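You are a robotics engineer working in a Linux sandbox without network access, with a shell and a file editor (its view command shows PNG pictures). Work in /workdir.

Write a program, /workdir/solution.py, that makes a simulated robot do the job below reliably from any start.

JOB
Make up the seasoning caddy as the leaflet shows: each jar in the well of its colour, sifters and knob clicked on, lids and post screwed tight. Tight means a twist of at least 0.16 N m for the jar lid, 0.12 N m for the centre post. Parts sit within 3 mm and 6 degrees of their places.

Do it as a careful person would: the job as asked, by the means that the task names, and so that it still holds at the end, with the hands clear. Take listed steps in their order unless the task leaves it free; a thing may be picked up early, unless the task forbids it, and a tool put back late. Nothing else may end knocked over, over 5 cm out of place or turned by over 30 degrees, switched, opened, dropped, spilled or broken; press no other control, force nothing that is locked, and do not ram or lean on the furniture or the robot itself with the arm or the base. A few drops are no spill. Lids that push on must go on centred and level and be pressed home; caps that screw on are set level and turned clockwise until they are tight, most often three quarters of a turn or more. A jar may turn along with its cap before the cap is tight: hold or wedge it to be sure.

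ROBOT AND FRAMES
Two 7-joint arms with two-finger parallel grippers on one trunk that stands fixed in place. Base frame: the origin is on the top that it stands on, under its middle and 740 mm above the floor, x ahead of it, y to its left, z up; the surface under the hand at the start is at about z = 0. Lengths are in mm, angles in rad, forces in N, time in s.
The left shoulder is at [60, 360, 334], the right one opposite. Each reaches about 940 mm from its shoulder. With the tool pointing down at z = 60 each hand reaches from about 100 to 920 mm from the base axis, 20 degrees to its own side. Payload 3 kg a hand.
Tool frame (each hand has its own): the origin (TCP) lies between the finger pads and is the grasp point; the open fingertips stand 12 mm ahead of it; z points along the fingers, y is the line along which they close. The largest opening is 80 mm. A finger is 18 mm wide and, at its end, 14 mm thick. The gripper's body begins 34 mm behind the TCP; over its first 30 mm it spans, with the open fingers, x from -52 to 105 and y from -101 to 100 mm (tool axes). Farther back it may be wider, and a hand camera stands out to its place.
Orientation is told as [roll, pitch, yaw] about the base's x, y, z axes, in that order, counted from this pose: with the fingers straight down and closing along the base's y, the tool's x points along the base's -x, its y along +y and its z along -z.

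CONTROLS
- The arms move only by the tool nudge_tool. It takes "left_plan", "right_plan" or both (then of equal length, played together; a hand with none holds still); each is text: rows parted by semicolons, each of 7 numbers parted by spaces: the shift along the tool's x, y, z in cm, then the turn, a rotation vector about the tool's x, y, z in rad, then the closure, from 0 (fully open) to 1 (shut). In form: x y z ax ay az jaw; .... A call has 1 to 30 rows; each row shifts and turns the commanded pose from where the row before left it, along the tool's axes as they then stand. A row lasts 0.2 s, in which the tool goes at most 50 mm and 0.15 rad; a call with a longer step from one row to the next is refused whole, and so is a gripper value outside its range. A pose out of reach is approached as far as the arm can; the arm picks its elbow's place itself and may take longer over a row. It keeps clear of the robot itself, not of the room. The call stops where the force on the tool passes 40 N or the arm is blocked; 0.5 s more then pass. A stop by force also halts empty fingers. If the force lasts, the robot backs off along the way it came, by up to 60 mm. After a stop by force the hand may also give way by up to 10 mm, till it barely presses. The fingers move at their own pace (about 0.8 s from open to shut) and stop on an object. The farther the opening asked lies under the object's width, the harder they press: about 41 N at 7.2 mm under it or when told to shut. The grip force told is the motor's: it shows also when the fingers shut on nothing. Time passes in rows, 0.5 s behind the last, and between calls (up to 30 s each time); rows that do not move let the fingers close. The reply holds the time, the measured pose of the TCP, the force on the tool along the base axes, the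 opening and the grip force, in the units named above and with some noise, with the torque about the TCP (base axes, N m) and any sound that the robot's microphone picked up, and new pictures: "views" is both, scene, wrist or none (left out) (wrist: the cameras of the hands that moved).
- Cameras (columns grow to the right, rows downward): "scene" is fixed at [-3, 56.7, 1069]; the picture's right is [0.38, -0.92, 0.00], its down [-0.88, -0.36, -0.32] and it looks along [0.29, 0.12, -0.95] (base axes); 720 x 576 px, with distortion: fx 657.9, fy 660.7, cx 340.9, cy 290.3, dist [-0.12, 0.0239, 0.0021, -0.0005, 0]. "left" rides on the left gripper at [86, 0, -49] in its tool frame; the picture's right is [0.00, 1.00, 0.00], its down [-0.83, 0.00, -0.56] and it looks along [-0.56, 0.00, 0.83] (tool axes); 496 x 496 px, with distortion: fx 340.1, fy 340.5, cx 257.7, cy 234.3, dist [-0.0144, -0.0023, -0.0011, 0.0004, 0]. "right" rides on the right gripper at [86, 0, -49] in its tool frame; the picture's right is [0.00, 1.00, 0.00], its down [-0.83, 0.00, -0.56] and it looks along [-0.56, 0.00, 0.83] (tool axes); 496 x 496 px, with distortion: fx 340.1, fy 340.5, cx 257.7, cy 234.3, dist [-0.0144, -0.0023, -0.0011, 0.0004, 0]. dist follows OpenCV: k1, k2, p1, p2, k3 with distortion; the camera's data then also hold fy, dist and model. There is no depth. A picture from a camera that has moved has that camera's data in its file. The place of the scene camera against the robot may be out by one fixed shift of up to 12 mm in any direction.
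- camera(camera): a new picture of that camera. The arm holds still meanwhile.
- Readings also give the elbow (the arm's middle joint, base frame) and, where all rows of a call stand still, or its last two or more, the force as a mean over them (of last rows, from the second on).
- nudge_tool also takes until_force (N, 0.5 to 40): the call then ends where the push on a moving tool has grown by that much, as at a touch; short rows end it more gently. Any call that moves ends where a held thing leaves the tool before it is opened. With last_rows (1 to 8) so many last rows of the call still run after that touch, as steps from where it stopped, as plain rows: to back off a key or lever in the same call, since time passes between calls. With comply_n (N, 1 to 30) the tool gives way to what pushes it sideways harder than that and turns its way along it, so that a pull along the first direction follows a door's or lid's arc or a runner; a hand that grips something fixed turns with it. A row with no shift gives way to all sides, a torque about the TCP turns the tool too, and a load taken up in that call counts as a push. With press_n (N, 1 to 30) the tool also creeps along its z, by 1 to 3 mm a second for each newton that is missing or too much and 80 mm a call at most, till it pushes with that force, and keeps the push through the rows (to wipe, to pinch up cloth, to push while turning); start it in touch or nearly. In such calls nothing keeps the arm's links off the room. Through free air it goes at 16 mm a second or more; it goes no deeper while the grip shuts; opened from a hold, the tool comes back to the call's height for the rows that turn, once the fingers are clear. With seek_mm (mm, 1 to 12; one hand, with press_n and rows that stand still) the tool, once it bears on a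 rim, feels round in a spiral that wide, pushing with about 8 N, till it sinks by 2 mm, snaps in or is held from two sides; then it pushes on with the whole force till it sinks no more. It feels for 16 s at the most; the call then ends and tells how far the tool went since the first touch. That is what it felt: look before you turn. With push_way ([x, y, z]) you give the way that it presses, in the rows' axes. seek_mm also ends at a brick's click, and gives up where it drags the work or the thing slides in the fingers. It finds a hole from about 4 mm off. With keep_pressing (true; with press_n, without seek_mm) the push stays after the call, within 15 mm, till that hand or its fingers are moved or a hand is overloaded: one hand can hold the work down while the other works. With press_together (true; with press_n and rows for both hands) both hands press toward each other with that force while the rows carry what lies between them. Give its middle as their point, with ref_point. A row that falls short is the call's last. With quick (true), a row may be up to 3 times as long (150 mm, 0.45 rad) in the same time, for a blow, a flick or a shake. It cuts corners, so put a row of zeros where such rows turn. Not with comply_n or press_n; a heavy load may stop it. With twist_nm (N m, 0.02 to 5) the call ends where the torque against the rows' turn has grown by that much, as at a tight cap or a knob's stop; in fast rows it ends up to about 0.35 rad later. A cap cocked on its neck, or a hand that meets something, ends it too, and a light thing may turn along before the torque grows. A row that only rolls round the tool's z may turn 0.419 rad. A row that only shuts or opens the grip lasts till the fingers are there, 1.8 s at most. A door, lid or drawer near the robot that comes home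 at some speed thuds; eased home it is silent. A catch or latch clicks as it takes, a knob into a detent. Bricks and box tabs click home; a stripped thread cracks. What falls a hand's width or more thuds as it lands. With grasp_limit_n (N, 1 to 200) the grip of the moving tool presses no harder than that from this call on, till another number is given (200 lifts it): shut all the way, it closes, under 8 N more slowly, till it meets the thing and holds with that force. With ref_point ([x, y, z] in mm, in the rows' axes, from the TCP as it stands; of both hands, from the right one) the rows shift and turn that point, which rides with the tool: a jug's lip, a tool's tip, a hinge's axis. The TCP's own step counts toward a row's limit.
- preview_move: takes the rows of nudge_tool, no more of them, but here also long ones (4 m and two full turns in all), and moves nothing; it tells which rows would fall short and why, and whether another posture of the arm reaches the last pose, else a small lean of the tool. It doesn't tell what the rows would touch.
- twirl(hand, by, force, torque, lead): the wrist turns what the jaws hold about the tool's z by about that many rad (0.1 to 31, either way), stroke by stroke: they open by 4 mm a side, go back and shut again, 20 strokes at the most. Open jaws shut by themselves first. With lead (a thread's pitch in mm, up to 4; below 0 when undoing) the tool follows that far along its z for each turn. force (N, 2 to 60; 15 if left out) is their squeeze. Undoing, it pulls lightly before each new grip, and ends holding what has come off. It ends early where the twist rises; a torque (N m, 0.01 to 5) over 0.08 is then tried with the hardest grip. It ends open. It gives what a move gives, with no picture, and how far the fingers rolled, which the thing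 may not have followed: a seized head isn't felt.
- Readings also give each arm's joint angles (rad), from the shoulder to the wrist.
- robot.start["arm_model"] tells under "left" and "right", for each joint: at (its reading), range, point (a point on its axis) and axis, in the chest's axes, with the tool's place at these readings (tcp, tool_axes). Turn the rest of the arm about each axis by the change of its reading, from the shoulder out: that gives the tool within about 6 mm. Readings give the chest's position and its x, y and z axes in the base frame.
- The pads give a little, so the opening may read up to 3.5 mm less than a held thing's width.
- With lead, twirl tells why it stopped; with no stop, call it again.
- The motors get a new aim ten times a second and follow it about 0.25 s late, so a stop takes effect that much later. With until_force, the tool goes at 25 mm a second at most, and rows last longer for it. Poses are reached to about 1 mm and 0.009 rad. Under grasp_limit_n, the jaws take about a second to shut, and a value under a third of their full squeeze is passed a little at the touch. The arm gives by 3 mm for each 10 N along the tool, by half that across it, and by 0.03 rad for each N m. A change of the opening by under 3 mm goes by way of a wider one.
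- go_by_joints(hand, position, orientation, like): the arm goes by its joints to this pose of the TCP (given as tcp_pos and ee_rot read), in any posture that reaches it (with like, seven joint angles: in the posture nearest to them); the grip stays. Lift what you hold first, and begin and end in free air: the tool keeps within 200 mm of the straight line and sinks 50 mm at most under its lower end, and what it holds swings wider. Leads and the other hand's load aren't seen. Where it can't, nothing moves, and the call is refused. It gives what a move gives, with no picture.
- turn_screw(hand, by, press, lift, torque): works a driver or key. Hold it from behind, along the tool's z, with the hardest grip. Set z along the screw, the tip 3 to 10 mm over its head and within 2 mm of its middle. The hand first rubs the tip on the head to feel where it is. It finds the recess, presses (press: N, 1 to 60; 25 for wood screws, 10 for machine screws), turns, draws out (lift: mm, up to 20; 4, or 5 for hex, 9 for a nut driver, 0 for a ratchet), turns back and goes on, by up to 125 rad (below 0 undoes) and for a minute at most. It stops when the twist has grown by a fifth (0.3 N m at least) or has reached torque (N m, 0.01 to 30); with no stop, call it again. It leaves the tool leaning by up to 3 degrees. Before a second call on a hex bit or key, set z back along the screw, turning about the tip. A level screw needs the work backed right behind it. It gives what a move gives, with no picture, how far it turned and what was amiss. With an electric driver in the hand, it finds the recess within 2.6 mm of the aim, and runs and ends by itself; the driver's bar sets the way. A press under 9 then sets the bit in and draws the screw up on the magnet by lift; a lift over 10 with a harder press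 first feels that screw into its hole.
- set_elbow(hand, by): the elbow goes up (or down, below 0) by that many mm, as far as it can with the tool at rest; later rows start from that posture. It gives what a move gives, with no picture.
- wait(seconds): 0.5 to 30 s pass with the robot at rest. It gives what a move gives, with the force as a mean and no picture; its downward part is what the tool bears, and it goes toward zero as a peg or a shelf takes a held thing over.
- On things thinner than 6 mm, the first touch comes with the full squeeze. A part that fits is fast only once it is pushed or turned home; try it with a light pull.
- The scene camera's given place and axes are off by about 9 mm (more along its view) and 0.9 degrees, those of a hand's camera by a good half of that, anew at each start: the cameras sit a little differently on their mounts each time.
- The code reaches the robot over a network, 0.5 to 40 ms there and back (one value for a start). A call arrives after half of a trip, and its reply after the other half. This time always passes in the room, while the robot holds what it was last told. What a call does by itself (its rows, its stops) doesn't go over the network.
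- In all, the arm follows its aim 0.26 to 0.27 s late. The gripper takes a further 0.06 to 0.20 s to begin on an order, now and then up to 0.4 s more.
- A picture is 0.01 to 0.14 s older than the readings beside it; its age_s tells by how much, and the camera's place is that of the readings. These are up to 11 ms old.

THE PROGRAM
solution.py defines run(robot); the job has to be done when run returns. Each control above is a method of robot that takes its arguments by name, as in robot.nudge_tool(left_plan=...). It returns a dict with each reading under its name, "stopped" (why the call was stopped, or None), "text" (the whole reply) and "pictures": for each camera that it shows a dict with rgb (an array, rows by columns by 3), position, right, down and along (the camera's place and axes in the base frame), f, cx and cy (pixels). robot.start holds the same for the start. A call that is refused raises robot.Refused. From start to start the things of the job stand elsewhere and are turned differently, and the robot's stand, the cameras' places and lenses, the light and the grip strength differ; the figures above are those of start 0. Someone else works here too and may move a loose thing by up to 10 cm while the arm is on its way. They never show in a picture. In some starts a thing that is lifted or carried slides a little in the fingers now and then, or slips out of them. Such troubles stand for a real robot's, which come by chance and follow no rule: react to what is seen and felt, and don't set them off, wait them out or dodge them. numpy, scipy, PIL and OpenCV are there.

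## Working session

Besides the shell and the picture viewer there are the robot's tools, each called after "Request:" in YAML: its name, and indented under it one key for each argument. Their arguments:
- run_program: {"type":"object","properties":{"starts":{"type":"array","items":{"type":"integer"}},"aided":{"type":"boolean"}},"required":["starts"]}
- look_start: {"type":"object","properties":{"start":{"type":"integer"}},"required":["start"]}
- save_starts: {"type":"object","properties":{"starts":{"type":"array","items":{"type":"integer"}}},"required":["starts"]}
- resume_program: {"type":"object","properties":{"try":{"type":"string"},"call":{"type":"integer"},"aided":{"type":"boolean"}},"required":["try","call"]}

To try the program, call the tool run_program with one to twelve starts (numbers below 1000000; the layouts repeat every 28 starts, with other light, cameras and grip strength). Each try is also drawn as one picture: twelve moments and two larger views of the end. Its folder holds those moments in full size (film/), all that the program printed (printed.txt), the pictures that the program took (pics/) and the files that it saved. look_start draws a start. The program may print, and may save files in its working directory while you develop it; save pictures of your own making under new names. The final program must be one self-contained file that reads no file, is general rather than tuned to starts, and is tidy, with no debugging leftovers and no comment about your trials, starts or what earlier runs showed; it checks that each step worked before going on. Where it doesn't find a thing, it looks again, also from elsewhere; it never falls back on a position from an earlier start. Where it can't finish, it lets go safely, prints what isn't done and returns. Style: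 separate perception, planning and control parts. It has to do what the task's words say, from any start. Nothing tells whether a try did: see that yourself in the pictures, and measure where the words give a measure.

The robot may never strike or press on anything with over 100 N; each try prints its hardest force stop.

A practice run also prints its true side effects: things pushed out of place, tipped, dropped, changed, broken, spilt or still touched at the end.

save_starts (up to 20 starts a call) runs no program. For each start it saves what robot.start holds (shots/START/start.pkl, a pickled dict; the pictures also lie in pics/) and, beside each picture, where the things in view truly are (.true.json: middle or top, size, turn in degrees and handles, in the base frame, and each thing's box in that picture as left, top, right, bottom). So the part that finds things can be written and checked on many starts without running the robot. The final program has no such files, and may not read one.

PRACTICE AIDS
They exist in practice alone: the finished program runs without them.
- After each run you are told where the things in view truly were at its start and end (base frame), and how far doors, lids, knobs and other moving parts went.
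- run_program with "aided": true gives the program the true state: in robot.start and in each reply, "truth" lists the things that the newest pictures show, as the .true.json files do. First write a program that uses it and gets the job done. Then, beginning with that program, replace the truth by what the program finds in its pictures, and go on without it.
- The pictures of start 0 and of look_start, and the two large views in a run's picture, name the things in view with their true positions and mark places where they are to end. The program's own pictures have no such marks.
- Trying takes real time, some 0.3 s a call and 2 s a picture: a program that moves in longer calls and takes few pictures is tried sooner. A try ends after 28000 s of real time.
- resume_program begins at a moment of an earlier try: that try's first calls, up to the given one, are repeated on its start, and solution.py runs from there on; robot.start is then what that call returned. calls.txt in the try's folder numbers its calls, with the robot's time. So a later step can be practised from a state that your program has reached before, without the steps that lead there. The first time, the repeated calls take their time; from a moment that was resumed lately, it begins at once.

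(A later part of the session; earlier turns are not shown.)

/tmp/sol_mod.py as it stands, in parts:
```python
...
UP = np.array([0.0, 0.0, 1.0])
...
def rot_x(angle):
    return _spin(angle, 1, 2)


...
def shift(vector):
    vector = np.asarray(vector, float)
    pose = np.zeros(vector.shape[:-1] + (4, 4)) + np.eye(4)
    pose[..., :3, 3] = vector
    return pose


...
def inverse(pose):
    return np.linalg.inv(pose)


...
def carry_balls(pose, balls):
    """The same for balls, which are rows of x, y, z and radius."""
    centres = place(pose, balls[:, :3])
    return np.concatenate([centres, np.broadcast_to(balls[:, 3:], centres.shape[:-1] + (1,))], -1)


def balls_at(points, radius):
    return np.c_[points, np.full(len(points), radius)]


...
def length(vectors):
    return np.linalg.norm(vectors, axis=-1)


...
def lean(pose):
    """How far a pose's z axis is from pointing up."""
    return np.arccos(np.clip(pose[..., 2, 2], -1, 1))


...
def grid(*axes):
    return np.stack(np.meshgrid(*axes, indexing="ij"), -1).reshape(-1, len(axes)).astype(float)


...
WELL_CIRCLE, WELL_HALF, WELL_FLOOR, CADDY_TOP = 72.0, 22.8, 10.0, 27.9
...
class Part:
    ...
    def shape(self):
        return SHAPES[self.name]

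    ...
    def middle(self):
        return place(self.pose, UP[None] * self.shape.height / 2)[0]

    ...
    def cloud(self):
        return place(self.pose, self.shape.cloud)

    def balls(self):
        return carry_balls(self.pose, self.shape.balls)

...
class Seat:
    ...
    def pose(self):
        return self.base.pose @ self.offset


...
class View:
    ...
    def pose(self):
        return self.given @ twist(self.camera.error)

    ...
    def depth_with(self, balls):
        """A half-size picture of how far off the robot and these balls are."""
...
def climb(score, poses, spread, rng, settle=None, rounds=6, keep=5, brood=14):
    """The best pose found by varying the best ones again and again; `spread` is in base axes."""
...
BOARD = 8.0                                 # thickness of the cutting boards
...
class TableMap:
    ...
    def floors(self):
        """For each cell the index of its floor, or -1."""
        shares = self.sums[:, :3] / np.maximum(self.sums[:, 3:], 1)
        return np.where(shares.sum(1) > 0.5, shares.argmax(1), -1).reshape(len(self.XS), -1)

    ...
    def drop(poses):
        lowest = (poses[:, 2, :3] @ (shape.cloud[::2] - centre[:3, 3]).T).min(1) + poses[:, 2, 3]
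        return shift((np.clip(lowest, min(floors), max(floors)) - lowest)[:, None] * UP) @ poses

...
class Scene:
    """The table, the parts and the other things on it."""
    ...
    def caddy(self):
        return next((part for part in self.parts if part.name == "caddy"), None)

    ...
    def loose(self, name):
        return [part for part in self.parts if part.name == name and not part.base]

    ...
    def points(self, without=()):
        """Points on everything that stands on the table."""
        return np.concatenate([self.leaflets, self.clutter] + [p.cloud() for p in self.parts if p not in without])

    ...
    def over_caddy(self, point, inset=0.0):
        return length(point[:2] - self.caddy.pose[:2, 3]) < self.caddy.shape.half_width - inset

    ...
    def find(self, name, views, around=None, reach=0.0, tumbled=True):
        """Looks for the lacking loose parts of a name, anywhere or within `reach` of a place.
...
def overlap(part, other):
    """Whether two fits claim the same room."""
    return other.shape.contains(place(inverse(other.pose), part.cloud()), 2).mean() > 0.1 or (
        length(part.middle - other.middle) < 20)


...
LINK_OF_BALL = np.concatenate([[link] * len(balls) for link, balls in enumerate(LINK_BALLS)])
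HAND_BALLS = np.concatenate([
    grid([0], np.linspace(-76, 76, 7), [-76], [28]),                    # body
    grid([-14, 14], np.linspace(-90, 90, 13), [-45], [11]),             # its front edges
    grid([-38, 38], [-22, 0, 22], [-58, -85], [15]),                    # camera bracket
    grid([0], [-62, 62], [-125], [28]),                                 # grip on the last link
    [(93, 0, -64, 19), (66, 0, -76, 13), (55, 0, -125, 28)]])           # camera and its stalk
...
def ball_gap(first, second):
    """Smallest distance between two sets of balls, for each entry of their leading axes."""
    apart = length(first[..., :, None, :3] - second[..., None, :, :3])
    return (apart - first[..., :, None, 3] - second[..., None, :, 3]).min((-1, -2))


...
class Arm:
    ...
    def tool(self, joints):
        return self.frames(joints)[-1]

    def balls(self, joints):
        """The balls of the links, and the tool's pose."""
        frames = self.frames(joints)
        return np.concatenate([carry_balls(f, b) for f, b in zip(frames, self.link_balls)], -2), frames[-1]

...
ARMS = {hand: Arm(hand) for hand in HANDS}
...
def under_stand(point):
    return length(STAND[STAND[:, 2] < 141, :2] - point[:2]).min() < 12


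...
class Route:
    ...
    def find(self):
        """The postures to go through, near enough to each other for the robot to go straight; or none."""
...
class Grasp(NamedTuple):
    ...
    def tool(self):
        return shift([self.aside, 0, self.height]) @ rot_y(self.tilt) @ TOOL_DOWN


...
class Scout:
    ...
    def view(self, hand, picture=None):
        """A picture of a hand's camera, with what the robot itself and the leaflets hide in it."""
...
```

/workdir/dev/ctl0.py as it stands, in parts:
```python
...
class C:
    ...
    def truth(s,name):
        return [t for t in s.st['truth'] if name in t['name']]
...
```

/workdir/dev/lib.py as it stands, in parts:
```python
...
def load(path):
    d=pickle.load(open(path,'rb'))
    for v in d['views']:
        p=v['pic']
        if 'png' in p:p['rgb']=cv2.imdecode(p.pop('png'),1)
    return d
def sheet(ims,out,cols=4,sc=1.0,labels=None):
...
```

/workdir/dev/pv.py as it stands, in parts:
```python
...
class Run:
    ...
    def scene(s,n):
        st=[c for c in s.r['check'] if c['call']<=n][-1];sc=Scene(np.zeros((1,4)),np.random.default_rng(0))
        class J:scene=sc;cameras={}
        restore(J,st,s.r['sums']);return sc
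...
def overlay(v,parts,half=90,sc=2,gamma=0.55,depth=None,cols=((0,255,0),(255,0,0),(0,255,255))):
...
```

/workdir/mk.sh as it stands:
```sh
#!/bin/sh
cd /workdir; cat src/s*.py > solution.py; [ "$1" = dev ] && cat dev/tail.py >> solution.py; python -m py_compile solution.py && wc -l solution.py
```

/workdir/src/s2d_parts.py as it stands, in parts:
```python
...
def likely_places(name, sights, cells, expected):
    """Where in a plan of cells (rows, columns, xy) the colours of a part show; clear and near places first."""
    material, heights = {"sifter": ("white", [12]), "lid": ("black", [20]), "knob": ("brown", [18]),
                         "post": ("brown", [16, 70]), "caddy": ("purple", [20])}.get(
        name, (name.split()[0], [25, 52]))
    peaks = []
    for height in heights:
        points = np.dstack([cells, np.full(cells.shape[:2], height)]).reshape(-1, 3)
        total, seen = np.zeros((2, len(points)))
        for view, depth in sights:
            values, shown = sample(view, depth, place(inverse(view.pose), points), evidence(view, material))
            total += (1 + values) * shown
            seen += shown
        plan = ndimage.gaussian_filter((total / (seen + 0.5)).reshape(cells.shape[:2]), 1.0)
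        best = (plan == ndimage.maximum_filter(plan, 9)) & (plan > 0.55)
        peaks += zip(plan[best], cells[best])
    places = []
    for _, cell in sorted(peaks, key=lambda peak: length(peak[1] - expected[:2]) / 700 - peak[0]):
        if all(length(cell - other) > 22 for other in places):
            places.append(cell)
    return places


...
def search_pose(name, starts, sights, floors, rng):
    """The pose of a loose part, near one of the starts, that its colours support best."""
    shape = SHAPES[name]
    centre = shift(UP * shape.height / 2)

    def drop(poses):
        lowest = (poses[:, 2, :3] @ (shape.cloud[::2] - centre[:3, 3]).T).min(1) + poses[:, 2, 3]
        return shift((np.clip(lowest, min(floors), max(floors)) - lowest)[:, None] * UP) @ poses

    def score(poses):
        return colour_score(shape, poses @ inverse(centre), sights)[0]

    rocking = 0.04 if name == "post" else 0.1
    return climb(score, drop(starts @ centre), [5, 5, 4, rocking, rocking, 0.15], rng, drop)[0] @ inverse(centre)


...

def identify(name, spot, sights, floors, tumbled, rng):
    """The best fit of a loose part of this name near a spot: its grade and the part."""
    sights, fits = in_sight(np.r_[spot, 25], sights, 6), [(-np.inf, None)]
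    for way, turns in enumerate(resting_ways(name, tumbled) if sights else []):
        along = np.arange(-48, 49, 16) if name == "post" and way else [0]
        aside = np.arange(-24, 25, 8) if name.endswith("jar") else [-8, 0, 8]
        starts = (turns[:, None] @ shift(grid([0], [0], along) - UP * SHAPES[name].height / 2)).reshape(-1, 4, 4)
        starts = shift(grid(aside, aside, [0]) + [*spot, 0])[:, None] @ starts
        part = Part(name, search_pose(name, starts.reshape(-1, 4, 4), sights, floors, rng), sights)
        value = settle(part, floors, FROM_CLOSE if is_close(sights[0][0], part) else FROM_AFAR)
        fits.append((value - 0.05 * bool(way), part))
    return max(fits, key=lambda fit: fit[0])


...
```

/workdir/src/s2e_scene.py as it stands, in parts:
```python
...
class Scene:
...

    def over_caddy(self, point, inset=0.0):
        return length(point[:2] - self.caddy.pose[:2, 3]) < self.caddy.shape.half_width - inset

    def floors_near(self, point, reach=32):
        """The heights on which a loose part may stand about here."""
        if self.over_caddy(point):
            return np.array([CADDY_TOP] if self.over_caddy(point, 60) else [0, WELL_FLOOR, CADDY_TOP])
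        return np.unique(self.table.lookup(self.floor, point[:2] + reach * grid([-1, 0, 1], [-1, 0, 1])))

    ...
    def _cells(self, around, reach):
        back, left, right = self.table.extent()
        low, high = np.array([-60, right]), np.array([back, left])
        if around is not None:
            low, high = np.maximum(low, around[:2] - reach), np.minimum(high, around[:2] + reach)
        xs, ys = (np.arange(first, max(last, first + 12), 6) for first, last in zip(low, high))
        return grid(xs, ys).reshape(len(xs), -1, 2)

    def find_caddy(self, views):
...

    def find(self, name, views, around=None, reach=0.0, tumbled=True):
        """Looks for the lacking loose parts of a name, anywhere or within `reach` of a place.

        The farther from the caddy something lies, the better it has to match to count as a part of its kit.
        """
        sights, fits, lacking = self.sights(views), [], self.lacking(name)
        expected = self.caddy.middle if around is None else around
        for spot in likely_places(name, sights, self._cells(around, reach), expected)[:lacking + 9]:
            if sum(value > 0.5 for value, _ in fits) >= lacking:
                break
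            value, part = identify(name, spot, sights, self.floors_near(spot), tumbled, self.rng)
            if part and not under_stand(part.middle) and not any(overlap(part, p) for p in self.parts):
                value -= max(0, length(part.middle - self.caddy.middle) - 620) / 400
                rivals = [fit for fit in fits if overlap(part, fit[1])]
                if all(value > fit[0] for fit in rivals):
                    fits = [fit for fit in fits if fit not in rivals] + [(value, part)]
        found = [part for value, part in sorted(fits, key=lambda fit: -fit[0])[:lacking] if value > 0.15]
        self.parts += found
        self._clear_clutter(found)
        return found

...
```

```bash
cd /workdir; export OMP_NUM_THREADS=1 OPENBLAS_NUM_THREADS=1; cat > dev/t6.py <<'EOF'
from dev.rec import *
rows=pickle.load(open('/tmp/ref.pkl','rb'));out=[]
for f,n,h,a,b,ref,op,o in rows:
    if abs(a-b)[6]>2.0:
        A=ARMS[h];Q=np.linspace(a,b,25);T=A.tool(Q);B=carry_balls(T,HAND_BALLS)
        links=A.balls(Q)[0]
        out.append((ref,abs(a-b)[6],op,T[:,2,3].min(),(B[...,2]-B[...,3]).min(),np.arccos(-T[:,2,2]).max(),Q[:,5].min(),ball_gap(B,links[:,LINK_OF_BALL<=1]).min(),length(T[0,:3,3]-T[-1,:3,3]),42<op<47))
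O=np.array(out,float);np.set_printoptions(precision=2,suppress=True,linewidth=200)
print(len(O));print('ref dj7 op tcpz bodyz tilt j6 colgap dist jar')
print(O[O[:,0]>0][::3]);ok=O[O[:,0]==0];print(ok[np.argsort(ok[:,3])[:14]]);j=ok[ok[:,-1]>0];print(j[np.argsort(j[:,3])[:10]])
EOF
python -m dev.t6 | cut -c1-190
```

```text
94
ref dj7 op tcpz bodyz tilt j6 colgap dist jar
[[  1.     3.21  44.1   64.79  39.56   0.8    0.89 202.77  64.23   1.  ]
 [  1.     3.06  43.8   63.38  37.04   0.8    0.7  163.87  53.82   1.  ]
 [  1.     3.    43.8   63.38  42.49   0.81   0.7  162.21  53.86   1.  ]
 [  1.     3.1   43.8   63.38  33.96   0.8    0.7  163.87  53.84   1.  ]
 [  1.     2.99  43.8   63.38  44.45   0.82   0.7  151.13  53.86   1.  ]
 [  1.     2.98  43.8   63.38  38.51   0.82   0.7  163.87  53.84   1.  ]
 [  1.     3.02  43.8   71.72  48.7    0.8    1.2  255.28  53.18   1.  ]
 [  1.     2.82  43.8   71.72  48.59   0.8    1.2  247.36  53.18   1.  ]
 [  1.     3.21  43.8   71.72  49.1    0.8    1.2  251.84  53.18   1.  ]]
[[  0.     2.45  37.9   54.01  69.59    nan   0.22 242.13  33.61   0.  ]
 [  0.     2.33  37.2   56.55  86.87   0.2    0.54 249.85 154.97   0.  ]
 [  0.     2.4   65.7   59.39  56.12   0.82   0.57 311.61 111.8    0.  ]
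 [  0.     2.05  44.1   62.79  96.65   0.14   0.31 192.24 153.13   1.  ]
 [  0.     2.21  44.    63.32  76.42   0.92   1.31 344.04 228.14   1.  ]
 [  0.     2.62  43.7   63.45  70.01   1.06   0.9  295.8  210.38   1.  ]
 [  0.     2.83  44.    64.18  60.88   0.82   1.4  275.29 217.95   1.  ]
 [  0.     2.31  44.1   64.79  65.11   0.81   0.89 202.77 181.52   1.  ]
 [  0.     2.33  43.8   70.98  70.97   0.8    1.2  197.33 155.19   1.  ]
 [  0.     2.49  53.1   88.39 107.29   0.3    0.23 160.16  33.29   0.  ]
 [  0.     2.46  80.    89.98 117.84   0.3    0.62 252.33  88.32   0.  ]
 [  0.     3.65  80.1   92.5  126.37   0.     0.42 318.19   7.35   0.  ]
 [  0.     2.28  80.2   95.22 115.08   0.3    0.41 300.49  33.57   0.  ]
 [  0.     2.27  80.1   96.08 115.78   0.3    0.45 325.04  33.43   0.  ]]
[[  0.     2.05  44.1   62.79  96.65   0.14   0.31 192.24 153.13   1.  ]
 [  0.     2.21  44.    63.32  76.42   0.92   1.31 344.04 228.14   1.  ]
 [  0.     2.62  43.7   63.45  70.01   1.06   0.9  295.8  210.38   1.  ]
 [  0.     2.83  44.    64.18  60.88   0.82   1.4  275.29 217.95   1.  ]
 [  0.     2.31  44.1   64.79  65.11   0.81   0.89 202.77 181.52   1.  ]
 [  0.     2.33  43.8   70.98  70.97   0.8    1.2  197.33 155.19   1.  ]
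 [  0.     2.81  46.4  146.01 180.01   0.49   0.77 489.57 251.19   1.  ]
 [  0.     3.48  46.2  177.46 207.1    0.1    0.51 200.89 315.66   1.  ]
 [  0.     2.07  45.9  193.61 224.85   0.05   0.65 166.48 235.12   1.  ]
 [  0.     2.03  43.3  226.89 231.42   0.32   0.85 157.35 334.91   1.  ]]/workdir/dev/t6.py:7: RuntimeWarning: invalid value encountered in arccos
  out.append((ref,abs(a-b)[6],op,T[:,2,3].min(),(B[...,2]-B[...,3]).min(),np.arccos(-T[:,2,2]).max(),Q[:,5].min(),ball_gap(B,links[:,LINK_OF_BALL<=1]).min(),length(T[0,:3,3]-T[-1,:3,3]),42<op<47))
```

```bash
cd /workdir; export OMP_NUM_THREADS=1 OPENBLAS_NUM_THREADS=1; cat > dev/e1.py <<'EOF'
from dev.ed import sub
sub('s3_arm','''        offsets = tools[:, None, :3, 3] - self.end_tools[:, :3, 3]
''','''        changes = tools[:, None, :3] - self.end_tools[:, :3]
        offsets, swings = changes[..., 3], 45 * length(length(changes[..., :3]))
''')
sub('s3_arm','''        height_needed = (self.end_heights - 8 + slope * np.maximum(0, length(offsets[..., :2]) - 15)).min(1)
''','''        away = np.maximum(length(offsets[..., :2]), swings)
        height_needed = (self.end_heights - 8 + slope * np.maximum(0, away - 15)).min(1)
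''')
EOF
python -m dev.e1; ./mk.sh dev;awk 'length>120' src/*.py; cat dev/cfg.py
```

```text
2906 solution.py
resume=('031_start34',385)
```

Request:
resume_program:
  try: "031_start34"
  call: 385
  aided: true

```text
start 34: the program ran to its end; ended at 1272 s after 238 calls; force stops 0; side effects: none; picture: runs/039_start34/film.png
truly, at the start (base frame, mm): caddy base middle [310.0, -90.0, 20.0], turned -90.0 degrees; paprika jar middle [407.0, 323.0, 56.0], turned -31.0 degrees; turmeric jar middle [501.0, 163.0, 48.0], turned 26.0 degrees; oregano jar middle [264.0, 449.0, 48.0], turned -64.0 degrees; garlic jar middle [100.0, 1.0, 48.0], turned 54.0 degrees; pepper jar middle [150.0, 74.0, 22.0], turned -103.0 degrees; sifter middle [281.0, -253.0, 13.0], turned 129.0 degrees; jar lid middle [215.0, -383.0, 19.0], turned 43.0 degrees; sifter middle [320.0, 71.0, 13.0], turned -135.0 degrees; jar lid middle [33.0, -487.0, 11.0], turned -91.0 degrees; sifter middle [317.0, -355.0, 13.0], turned -20.0 degrees; sifter middle [301.0, -439.0, 13.0], turned -172.0 degrees; jar lid middle [393.0, -598.0, 11.0], turned 126.0 degrees; sifter middle [423.0, -460.0, 11.0], turned 91.0 degrees; jar lid middle [393.0, -335.0, 19.0], turned -40.0 degrees; centre post middle [258.0, 61.0, 77.0], turned 20.0 degrees
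truly, at the end (base frame, mm): caddy base middle [310.0, -90.0, 20.0], turned -90.0 degrees; turmeric jar middle [288.0, -159.0, 58.0], turned -108.0 degrees; oregano jar middle [368.0, -132.0, 58.0], turned -39.0 degrees; garlic jar middle [368.0, -46.0, 58.0], turned 126.0 degrees; jar lid middle [215.0, -383.0, 19.0], turned 43.0 degrees; jar lid middle [110.0, -670.0, 11.0], turned 97.0 degrees; jar lid middle [368.0, -132.0, 100.0], turned 80.0 degrees; centre post middle [258.0, 61.0, 77.0], turned 20.0 degrees; carrying knob middle [218.0, 197.0, 23.0], turned -44.0 degrees
Setback: the sifter is not where it was
Setback: the sifter cannot be brought to its place
Setback: the sifter cannot be brought to its place
Setback: the sifter cannot be brought to its place
Setback: the sifter cannot be brought to its place
Setback: the sifter cannot be brought to its place
Setback: the sifter cannot be brought to its place
Stopped: the sifter step was given up
Not fitted: 1 x post, 1 x knob, 3 x lid, 1 x sifter
t 1271.9 calls 623 cpu 143
```

```bash
cd /workdir; export OMP_NUM_THREADS=1 OPENBLAS_NUM_THREADS=1; grep -v "^  #\|^STROKE\|^HELD" runs/039_start34/log.txt | cut -c1-150 | sed -n '19,50p'; python - <<'EOF'
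from dev.pv import *
R=Run('039_start34');n=max(R.file);print([(t['centre'],t['tilt']) for t in R.truth(n,'sifter')])
sc=R.scene(620);ns=list(R.file)[-2:]
sheet([overlay(R.view(n),sc.loose('sifter') or [sc.caddy],150,2,0.7) for n in ns],'/tmp/a.jpg',2,1)
EOF
```

```text
CONFIRM sifter False grades [-0.34] moved [0. 0. 0.] at [367.3 -47.2 103.4] err [-0.7 84.8  0.4] tilt 0:0
LOWERED to [ 1.1  0.1 -9.5]
RECOVER the sifter is not where it was
LOWERED to [-0.1 -0.   0.4]
ADVANCE jar at call 519
FIND purple jar []
FIND purple jar []
FIND purple jar []
FIND purple jar [[392.0, -80.0, 50.0]]
ADVANCE jar at call 539
MOVE purple jar right from [392.2 -79.8  49.8] to table [333.2 201.5  29.9] cost 43.6
CONFIRM purple jar True grades [0.5, 0.0, 0.24, -0.14, -0.01, 0.4, 0.42, -0.3, -0.15, -0.3, -0.23, 0.42] moved [-0.4  0.7  0. ] at [391.8 -79.2  49.8]
LOWERED to [-0.7  0.3  0. ]
ADVANCE jar at call 554
MOVE purple jar left from [380.  192.   29.9] to table [380. 192.   8.] cost 8.1
CONFIRM purple jar True grades [0.57, 0.55] moved [-0.1 -0.2 -0. ] at [379.9 191.8  29.9] err [-1.1 -0.2 -0.1] tilt 90:90
LOWERED to [-0.2 -0.   0.1]
ADVANCE jar at call 573
MOVE purple jar left from [380.  192.   55.7] to seat [368.  -46.8  10.1] cost 3.0
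CONFIRM purple jar True grades [0.37, 0.3] moved [-0.  -0.  -0.1] at [380.  192.   55.6] err [-0.  -0.  -0.4] tilt 0:0
CONFIRM caddy True grades [0.59, 0.67] moved [-0.  -0.1 -0.1] at [309.8 -89.4  20. ] err [-0.2  0.6  0. ] tilt 0:0
LOWERED to [-0.2  0.2  0.1]
ADVANCE sifter at call 588
FIND sifter [[473.0, -176.0, 11.0]]
ADVANCE sifter at call 592
RECOVER the sifter cannot be brought to its place
ADVANCE sifter at call 592
FIND sifter [[492.0, -120.0, 8.0]]
ADVANCE sifter at call 596
RECOVER the sifter cannot be brought to its place
ADVANCE sifter at call 596
FIND sifter [[492.0, -131.0, 6.0]]
[([368.0, -132.0, 103.0], 0), ([288.0, -159.0, 103.0], 0), ([238.0, -90.0, 103.0], 0)]
```

View /tmp/a.jpg

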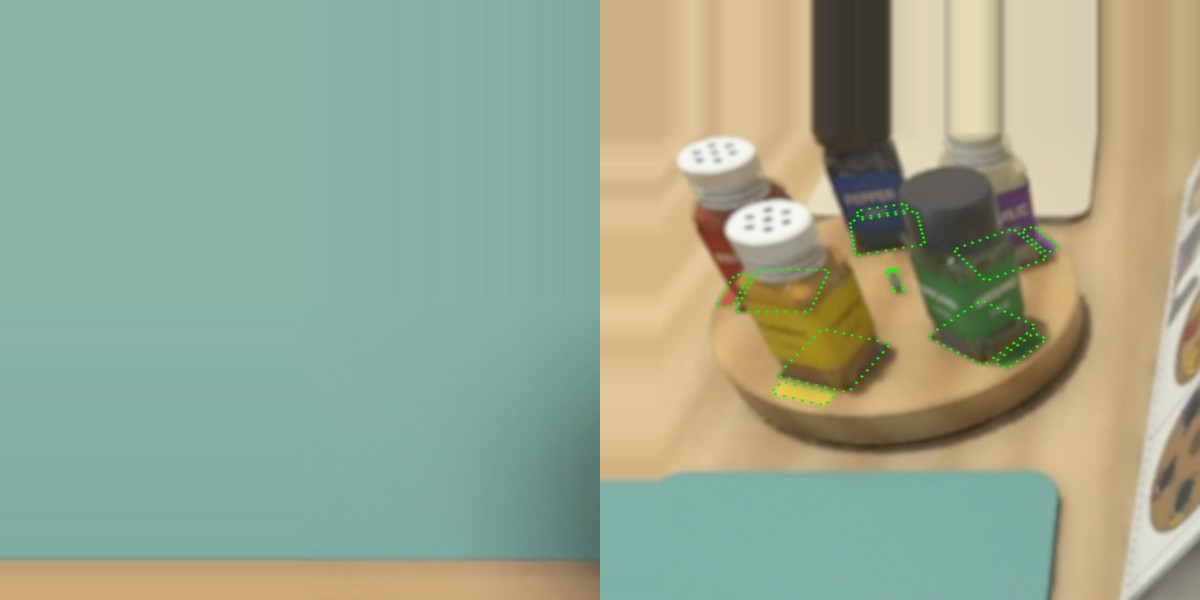

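```bash
cd /workdir; export OMP_NUM_THREADS=1 OPENBLAS_NUM_THREADS=1; grep -v "^  #\|^STROKE\|^HELD" runs/039_start34/log.txt | grep FIND | tail -8;  python - <<'EOF'
from dev.pv import *
R=Run('039_start34')
for n in R.file:
    T=[(t['centre'],t['tilt']) for t in R.truth(n,'sifter') if t['centre'][2]<90]
    if n>130:print(n+385,T,end='; ')
sc=R.scene(620);print(sc.leaflets.min(0),sc.leaflets.max(0));L=sc.leaflets;print(L[(L[:,2]<12)&(abs(L[:,1]+100)<250)][::6].round())
EOF
```

```text
FIND sifter [[473.0, -176.0, 11.0]]
FIND sifter [[492.0, -120.0, 8.0]]
FIND sifter [[492.0, -131.0, 6.0]]
FIND sifter [[481.0, -242.0, 5.0]]
FIND sifter [[478.0, -266.0, 4.0]]
FIND sifter [[476.0, -290.0, 6.0]]
FIND sifter []
FIND sifter [[489.0, -151.0, 5.0]]
517 [([349.0, 1.0, 33.0], 180)]; 519 [([349.0, 1.0, 33.0], 180)]; 521 [([349.0, 1.0, 33.0], 180)]; 523 [([349.0, 1.0, 33.0], 180)]; 525 [([349.0, 1.0, 33.0], 180)]; 527 [([349.0, 1.0, 33.0], 180)]; 529 [([349.0, 1.0, 33.0], 180)]; 531 [([349.0, 1.0, 33.0], 180)]; 533 [([349.0, 1.0, 33.0], 180)]; 537 [([349.0, 1.0, 33.0], 180)]; 539 [([349.0, 1.0, 33.0], 180)]; 542 [([349.0, 1.0, 33.0], 180)]; 545 [([349.0, 1.0, 33.0], 180)]; 550 [([349.0, 1.0, 33.0], 180)]; 561 []; 564 []; 568 []; 576 [([349.0, 1.0, 33.0], 180)]; 579 [([349.0, 1.0, 33.0], 180)]; 583 []; 590 [([349.0, 1.0, 33.0], 180)]; 592 [([349.0, 1.0, 33.0], 180)]; 594 []; 596 []; 598 [([349.0, 1.0, 33.0], 180)]; 600 []; 602 []; 604 [([349.0, 1.0, 33.0], 180)]; 606 []; 608 []; 610 []; 612 []; 614 []; 616 []; 622 []; [  456.42 -1050.86     0.  ] [692.68 102.09 264.  ]
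[[ 456. -316.    0.]
 [ 463. -250.    0.]
 [ 469. -184.    0.]
 [ 475. -118.    0.]
 [ 481.  -52.    0.]
 [ 488.   14.    0.]
 [ 494.   80.    0.]
 [ 465. -284.   10.]
 [ 471. -217.   10.]
 [ 477. -151.   10.]
 [ 483.  -85.   10.]
 [ 490.  -19.   10.]
 [ 496.   47.   10.]
 [ 456. -316.    0.]
 [ 502.   41.    0.]
 [ 492. -319.    0.]
 [ 538.   38.    0.]
 [ 528. -323.    0.]
 [ 574.   34.    0.]
 [ 564. -326.    0.]
 [ 610.   31.    0.]
 [ 601. -330.    0.]
 [ 646.   28.    0.]
 [ 637. -333.    0.]
 [ 682.   24.    0.]]
```

```bash
cd /workdir; export OMP_NUM_THREADS=1 OPENBLAS_NUM_THREADS=1; cat > dev/fnd.py <<'EOF'
# python -m dev.fnd RUN name statecall offset view,view.. [x,y reach]
from dev.pv import *
import dev.rec as M, sys
G=sys.modules[Scene.__module__].__dict__ if Scene.__module__ in sys.modules else Scene.find.__globals__
G=Scene.find.__globals__
def fnd(folder,name,call,off,ns,around=None,reach=0,show=True):
    R=Run(folder);sc=R.scene(call);V=[R.view(n-off) for n in ns]
    for v in V:v.fixed_depth=v.depth_with(balls_at(sc.leaflets,8))
    I=G['identify'];F=[]
    def ident(*a):
        g,p=I(*a)
        if p:print('  spot',a[1].round(),a[3],'grade %.2f'%g,p.middle.round(),'tilt %.0f'%np.degrees(lean(p.pose)));F.append(p)
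        return g,p
    G['identify']=ident
    r=sc.find(name,V,None if around is None else np.array(around,float),reach);G['identify']=I
    print('->',[p.middle.round() for p in r],'truth',[(t['centre'],t['tilt']) for t in R.truth(ns[0]-off,name) if t['centre'][2]<90])
    return R,sc,V,F
EOF
cat > dev/t7.py <<'EOF'
from dev.fnd import *
R,sc,V,F=fnd('039_start34','sifter',588,385,[590,592],[367,-47,100],120)
ims=[overlay(v,[Part('sifter',shift([349,1,36.5])@rot_x(np.pi))],120,2,0.7) for v in V]
R,sc,V,F=fnd('039_start34','purple jar',519,385,[521,523],[367,-47,100],120)
ims+=[overlay(v,F[:2],120,2,0.7) for v in V]
sheet(ims,'/tmp/a.jpg',2,1)
EOF
python -m dev.t7
```

```text
  spot [481. -65.] [0.] grade 0.19 [494. -57.   8.] tilt 162
  spot [ 469. -167.] [0.] grade 0.19 [ 485. -180.    4.] tilt 0
  spot [361.  13.] [0. 8.] grade 0.33 [353.  -1.  24.] tilt 23
-> [array([494., -57.,   8.])] truth [([349.0, 1.0, 33.0], 180)]
  spot [409. -89.] [ 0.  10.  27.9] grade -0.10 [ 413. -112.   51.] tilt 9
  spot [ 427. -113.] [0.] grade -0.05 [ 405. -106.   22.] tilt 90
  spot [361. -35.] [ 0.  10.  27.9] grade -0.27 [369. -26.  30.] tilt 98
  spot [433. -59.] [0.] grade -0.15 [402. -80.  43.] tilt 77
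  spot [391. -23.] [ 0.  10.  27.9] grade -0.36 [368. -29.  33.] tilt 102
  spot [481. -29.] [0.] grade -1.23 [525. -47.  22.] tilt 90
-> [] truth [([392.0, -80.0, 50.0], 90)]
```

```bash
cd /workdir; export OMP_NUM_THREADS=1 OPENBLAS_NUM_THREADS=1; cat > dev/e1.py <<'EOF'
from dev.ed import sub
sub('s2e_scene','''        """The heights on which a loose part may stand about here."""''','''        """The heights on which a loose part may stand about here, the likeliest first."""''')
sub('s2e_scene','[CADDY_TOP] if self.over_caddy(point, 60) else [0, WELL_FLOOR, CADDY_TOP])','[CADDY_TOP] if self.over_caddy(point, 60) else [CADDY_TOP, WELL_FLOOR])')
sub('s2e_scene','''    def over_caddy(self, point, inset=0.0):
        return length(point[:2] - self.caddy.pose[:2, 3]) < self.caddy.shape.half_width - inset
''','''    def over_caddy(self, points, inset=0.0):
        return length(points[..., :2] - self.caddy.pose[:2, 3]) < self.caddy.shape.half_width - inset
''')
sub('s2e_scene','''        return grid(xs, ys).reshape(len(xs), -1, 2)
''','''        cells = grid(xs, ys, [0]).reshape(len(xs), -1, 3)
        if self.caddy:
            cells[self.over_caddy(cells, 4), 2] = CADDY_TOP - BOARD / 2
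        return cells
''')
sub('s2d_parts','(rows, columns, xy)','(rows, columns, xyz)')
sub('s2d_parts','points = np.dstack([cells, np.full(cells.shape[:2], height)]).reshape(-1, 3)','points = cells.reshape(-1, 3) + UP * height')
sub('s2d_parts','peaks += zip(plan[best], cells[best])','peaks += zip(plan[best], cells[best, :2])')
sub('s2d_parts','''    def drop(poses):
        lowest = (poses[:, 2, :3] @ (shape.cloud[::2] - centre[:3, 3]).T).min(1) + poses[:, 2, 3]
        return shift((np.clip(lowest, min(floors), max(floors)) - lowest)[:, None] * UP) @ poses
''','''    def drop(poses, heights=floors):
        lowest = (poses[:, 2, :3] @ (shape.cloud[::2] - centre[:3, 3]).T).min(1) + poses[:, 2, 3]
        return shift((np.clip(lowest, min(heights), max(heights)) - lowest)[:, None] * UP) @ poses
''')
sub('s2d_parts','''    rocking = 0.04 if name == "post" else 0.1
    return climb(score, drop(starts @ centre), [5, 5, 4, rocking, rocking, 0.15], rng, drop)[0] @ inverse(centre)
''','''    rocking, starts = 0.04 if name == "post" else 0.1, drop(starts @ centre, floors[:1])
    return climb(score, starts, [5, 5, 4, rocking, rocking, 0.15], rng, drop)[0] @ inverse(centre)
''')
sub('s2e_scene','''            if part and not under_stand(part.middle) and not any(overlap(part, p) for p in self.parts):
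''','''            if part and self.has_room_for(part):
''')
sub('s2e_scene','''    def find(self, name, views,''','''    def has_room_for(self, part):
        """Whether a loose part can be where it was fitted."""
        on_leaflet = (length(self.leaflets[:, :2] - part.middle[:2]) < 8).any()
        return not (on_leaflet or under_stand(part.middle) or any(overlap(part, other) for other in self.parts))

    def find(self, name, views,''')
EOF
python -m dev.e1; ./mk.sh dev;awk 'length>120' src/*.py; grep -n -A8 "^def leaflet_points" src/*.py | cut -c1-150; python -m dev.t7
```

```text
2914 solution.py
src/s2c_table.py:55:def leaflet_points(pose):
src/s2c_table.py-56-    page = grid(np.linspace(0, 1, 28), np.linspace(-PAGE_HALF, PAGE_HALF, 39))
src/s2c_table.py-57-    sides = grid(np.linspace(0, STAND_DEPTH, 17), [-PAGE_HALF, -150, 150, PAGE_HALF], np.arange(0, 265, 12))
src/s2c_table.py-58-    behind = (sides[:, 0] >= sides[:, 2] * PAGE_SLOPE[0] / PAGE_SLOPE[2]) & (
src/s2c_table.py-59-        (abs(sides[:, 1]) < PAGE_HALF) | (sides[:, 2] == 0))
src/s2c_table.py-60-    return place(pose, np.r_[page[:, :1] * PAGE_SLOPE + page[:, 1:] * [0, 1, 0], sides[behind]])
src/s2c_table.py-61-
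src/s2c_table.py-62-
src/s2c_table.py-63-def find_leaflets(views, extent, rng):
  spot [343.  -5.] [27.9 10. ] grade 0.53 [349.   1.  32.] tilt 180
-> [array([349.,   1.,  32.])] truth [([349.0, 1.0, 33.0], 180)]
  spot [403. -89.] [27.9 10. ] grade 0.31 [392. -79.  50.] tilt 90
  spot [481. -29.] [0.] grade -1.09 [524. -48.  22.] tilt 90
  spot [355. -23.] [27.9 10. ] grade -0.35 [364. -28.  37.] tilt 103
-> [array([392., -79.,  50.])] truth [([392.0, -80.0, 50.0], 90)]
```

```bash
cd /workdir; export OMP_NUM_THREADS=1 OPENBLAS_NUM_THREADS=1; sed -n '18,45p' dev/bench.py | cut -c1-200
```

```text
    cams,V,C,T=data(s);T=[t for t in T if t['name'] in NAME];FITS=[]
    def near(p):
        c=[t for t in T if NAME[t['name']]==p.name]
        return min(c,key=lambda t:length(p.middle-t['centre'])) if c else {'centre':[9e3,0,0],'tilt':0}
    def ident(*a):
        v,p=I0(*a)
        if p and not under_stand(p.middle) and not any(overlap(p,q) for q in S.parts):FITS.append((p.kind,v-max(0,length(p.middle-S.caddy.middle)-620)/400,length(p.middle-near(p)['centre'])))
        return v,p
    L.identify=ident
    S=Scene(np.array([[550.,500,300,50]]),np.random.default_rng(0));t=time.process_time()
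    align_cameras(V,list(cams.values()));S.map_table(V);S.map_leaflets(V)
    if not S.find_caddy(V):print('NO CADDY',s);return
    for n in SEARCH_ORDER:S.find(n,V)
    S.map_clutter(V)
    for v in C:v.fixed_depth=v.depth_with(balls_at(S.leaflets,8))
    S.calibrate(V+C,list(cams.values()));out=[];E=[]
    for p in S.parts:
        m=near(p);e=p.middle-m['centre']+[0,0,.6];E.append(length(e))
        if length(e)>3 or abs(np.degrees(lean(p.pose))-m['tilt'])>4:out.append(f"{p.name} {e.round(0)} {np.degrees(lean(p.pose)):.0f}:{m['tilt']}")
    print('==',s,f'cpu {time.process_time()-t:.0f} med {np.median(E):.1f}',{n:S.lacking(n) for n in NEEDED if S.lacking(n)} or '',' | '.join(out),flush=True)
    pickle.dump(FITS,open(f'/tmp/fits_{os.environ.get("TAG","")}_{s}.pkl','wb'))
I0=L.identify
if __name__=='__main__':
    import os
    for s in sys.argv[1:]:bench(int(s) if s.isdigit() else s)
```

Request:
resume_program:
  try: "031_start34"
  call: 385
  aided: true

```text
start 34: the program ran to its end; ended at 1886 s after 516 calls; force stops 0; side effects: none; picture: runs/040_start34/film.png
truly, at the start (base frame, mm): caddy base middle [310.0, -90.0, 20.0], turned -90.0 degrees; paprika jar middle [407.0, 323.0, 56.0], turned -31.0 degrees; turmeric jar middle [501.0, 163.0, 48.0], turned 26.0 degrees; oregano jar middle [264.0, 449.0, 48.0], turned -64.0 degrees; garlic jar middle [100.0, 1.0, 48.0], turned 54.0 degrees; pepper jar middle [150.0, 74.0, 22.0], turned -103.0 degrees; sifter middle [281.0, -253.0, 13.0], turned 129.0 degrees; jar lid middle [215.0, -383.0, 19.0], turned 43.0 degrees; sifter middle [320.0, 71.0, 13.0], turned -135.0 degrees; jar lid middle [33.0, -487.0, 11.0], turned -91.0 degrees; sifter middle [317.0, -355.0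, 13.0], turned -20.0 degrees; sifter middle [301.0, -439.0, 13.0], turned -172.0 degrees; jar lid middle [393.0, -598.0, 11.0], turned 126.0 degrees; sifter middle [423.0, -460.0, 11.0], turned 91.0 degrees; jar lid middle [393.0, -335.0, 19.0], turned -40.0 degrees; centre post middle [258.0, 61.0, 77.0], turned 20.0 degrees
truly, at the end (base frame, mm): caddy base middle [311.0, -90.0, 20.0], turned -90.0 degrees; paprika jar middle [239.0, -90.0, 58.0], turned -93.0 degrees; turmeric jar middle [288.0, -158.0, 58.0], turned -111.0 degrees; oregano jar middle [369.0, -132.0, 58.0], turned -39.0 degrees; garlic jar middle [369.0, -48.0, 58.0], turned -147.0 degrees; pepper jar middle [289.0, -21.0, 58.0], turned -165.0 degrees; jar lid middle [239.0, -90.0, 100.0], turned 39.0 degrees; jar lid middle [369.0, -48.0, 100.0], turned 69.0 degrees; jar lid middle [288.0, -158.0, 100.0], turned 162.0 degrees; jar lid middle [369.0, -132.0, 100.0], turned 80.0 degrees; jar lid middle [289.0, -21.0, 100.0], turned 17.0 degrees; centre post middle [311.0, -90.0, 97.0], turned -37.0 degrees; carrying knob middle [311.0, -90.0, 168.0], turned 120.0 degrees
Setback: the lid slipped out of the fingers
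Setback: the sifter is not where it was
Setback: the knob lies otherwise than it seemed from afar
Setback: the knob lies otherwise than it seemed from afar
Setback: the knob is not where it was
Setback: the knob lies otherwise than it seemed from afar
The caddy is made up.
t 1886.3 calls 901 cpu 239
```

```bash
cd /workdir; export OMP_NUM_THREADS=1 OPENBLAS_NUM_THREADS=1; sed -i 's/for n in SEARCH_ORDER:S.find(n,V)/for n in SEARCH_ORDER:S.find(n,V,tumbled=False)/' dev/bench.py; grep -v "^  #\|^STROKE\|^HELD" runs/040_start34/log.txt | cut -c1-170 | sed -n '/ADVANCE knob/,$p'; grep "MOVE.*hand" runs/040_start34/log.txt; grep -h "knob" runs/031*/log.txt | grep "CONFIRM\|RECOVER" | cut -c1-150
```

```text
ADVANCE knob at call 852
MOVE knob right from [218.1 197.4  20.9] to table [284. 200.   8.] cost 3.5
CONFIRM knob True grades [0.4, 0.53, 0.43] moved [0.2 1.  1.2] at [218.2 198.4  22.1] err [ 0.2  1.4 -0.9] tilt 4:0
RECOVER the knob lies otherwise than it seemed from afar
ADVANCE knob at call 859
MOVE knob right from [218.2 198.4  22.1] to table [284. 200.   8.] cost 2.5
CONFIRM knob True grades [0.55, 0.64] moved [-1.6  1.5 -5.1] at [216.6 199.9  17. ] err [-1.4  2.9 -6. ] tilt 22:0
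RECOVER the knob lies otherwise than it seemed from afar
ADVANCE knob at call 862
MOVE knob right from [216.6 199.9  17. ] to table [284. 200.   8.] cost 2.7
CONFIRM knob False grades [0.5, 0.37] moved [0. 0. 0.] at [216.6 199.9  17. ] err [-1.4  2.9 -6. ] tilt 22:0
RECOVER the knob is not where it was
ADVANCE knob at call 864
FIND knob [[218.0, 197.0, 21.0]]
ADVANCE knob at call 868
MOVE knob right from [217.7 197.5  20.7] to table [284. 200.   8.] cost 2.3
CONFIRM knob True grades [0.51, 0.47, 0.52, 0.55, 0.3] moved [ 0.5 -0.2  1.8] at [218.1 197.3  22.5] err [ 0.1  0.3 -0.5] tilt 6:0
RECOVER the knob lies otherwise than it seemed from afar
ADVANCE knob at call 870
MOVE knob right from [218.1 197.3  22.5] to table [284. 200.   8.] cost 2.7
CONFIRM knob True grades [0.59, 0.57, 0.51, 0.35, 0.57] moved [-0.1 -0.  -0. ] at [218.1 197.3  22.5] err [ 0.1  0.3 -0.5] tilt 6:0
LOWERED to [-0.5 -0.6  1.6]
ADVANCE knob at call 885
MOVE knob right from [284.  200.   22.5] to seat [310.4 -89.9 153.4] cost 2.6
CONFIRM knob True grades [0.57, 0.52] moved [-1.1 -1.3 -0. ] at [282.9 198.7  22.5] err [-0.1  0.7 -0.5] tilt 0:0
CONFIRM post True grades [0.31] moved [ 0.5 -0.1 -0. ] at [310.9 -90.   96.3] err [-0.1  0.  -0.7] tilt 0:0
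LOWERED to [-0.7  0.5 -0.9]
MOVE sifter right from [350.4   0.1  32.2] to hand () cost 57.4
CONFIRM knob False grades [0.64, 0.45] moved [0. 0. 0.] at [341.8 469.1  22.5] 
RECOVER the knob is not where it was
CONFIRM knob True grades [0.67, 0.43, 0.61, 0.55] moved [0.2 0.2 0. ] at [341.  468.2  22.5] 
CONFIRM knob True grades [0.68, 0.57, 0.69, 0.67] moved [-0.5 -0.3 -0. ] at [223.9 827.7  14.5] 
CONFIRM knob True grades [0.6, 0.58, 0.53, 0.36, 0.58] moved [ 0.2 -0.3  0.2] at [243.9 666.9  22.8] err [-0.1 -0.1 -0.2] tilt 4:0
CONFIRM knob True grades [0.62, 0.57] moved [-0.2 -1.6 -0. ] at [155.8 718.4  14.5] err [-0.2  0.4 -0.5] tilt 0:0
CONFIRM knob True grades [0.64, 0.58, 0.64, 0.65] moved [0.1 0.1 0. ] at [116.6 824.7  14.5] 
CONFIRM knob True grades [0.6, 0.68, 0.74, 0.74] moved [ 0.1 -0.3  0. ] at [360.3 317.9  22.5] err [ 0.3 -0.1 -0.5] tilt 0:0
CONFIRM knob True grades [0.56, 0.56, 0.57, 0.65, 0.5, 0.66] moved [ 0.5  0.4 -0. ] at [214.3 671.3  21.5] 
CONFIRM knob True grades [0.64, 0.62] moved [ 0.4 -0.5 -0. ] at [244.4 639.5  22.5] 
CONFIRM knob True grades [0.68, 0.56, 0.67, 0.6] moved [-0.8  0.2 -0. ] at [367.5 710.   22.5] 
CONFIRM knob True grades [0.69, 0.64, 0.56, 0.55] moved [-0.3  0.2  0. ] at [144.6 510.5  14.5] 
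CONFIRM knob False grades [0.53, 0.44] moved [0. 0. 0.] at [244.  616.   22.5] 
RECOVER the knob is not where it was
CONFIRM knob True grades [0.57, 0.45, 0.64, 0.54] moved [0.2 0.1 0. ] at [244.2 616.7  22.5] 
CONFIRM knob True grades [0.61, 0.55, 0.65, 0.62] moved [-0.1  0.3 -0. ] at [183.4 616.   14.5] 
```

```bash
cd /workdir; : > dev/cfg.py; ./mk.sh dev; rm -rf src_bak_040; cp -r src src_bak_040; df -h /workdir | tail -1
```

```text
2914 solution.py
/dev/vda        252G  3.1G   79G   4% /
```

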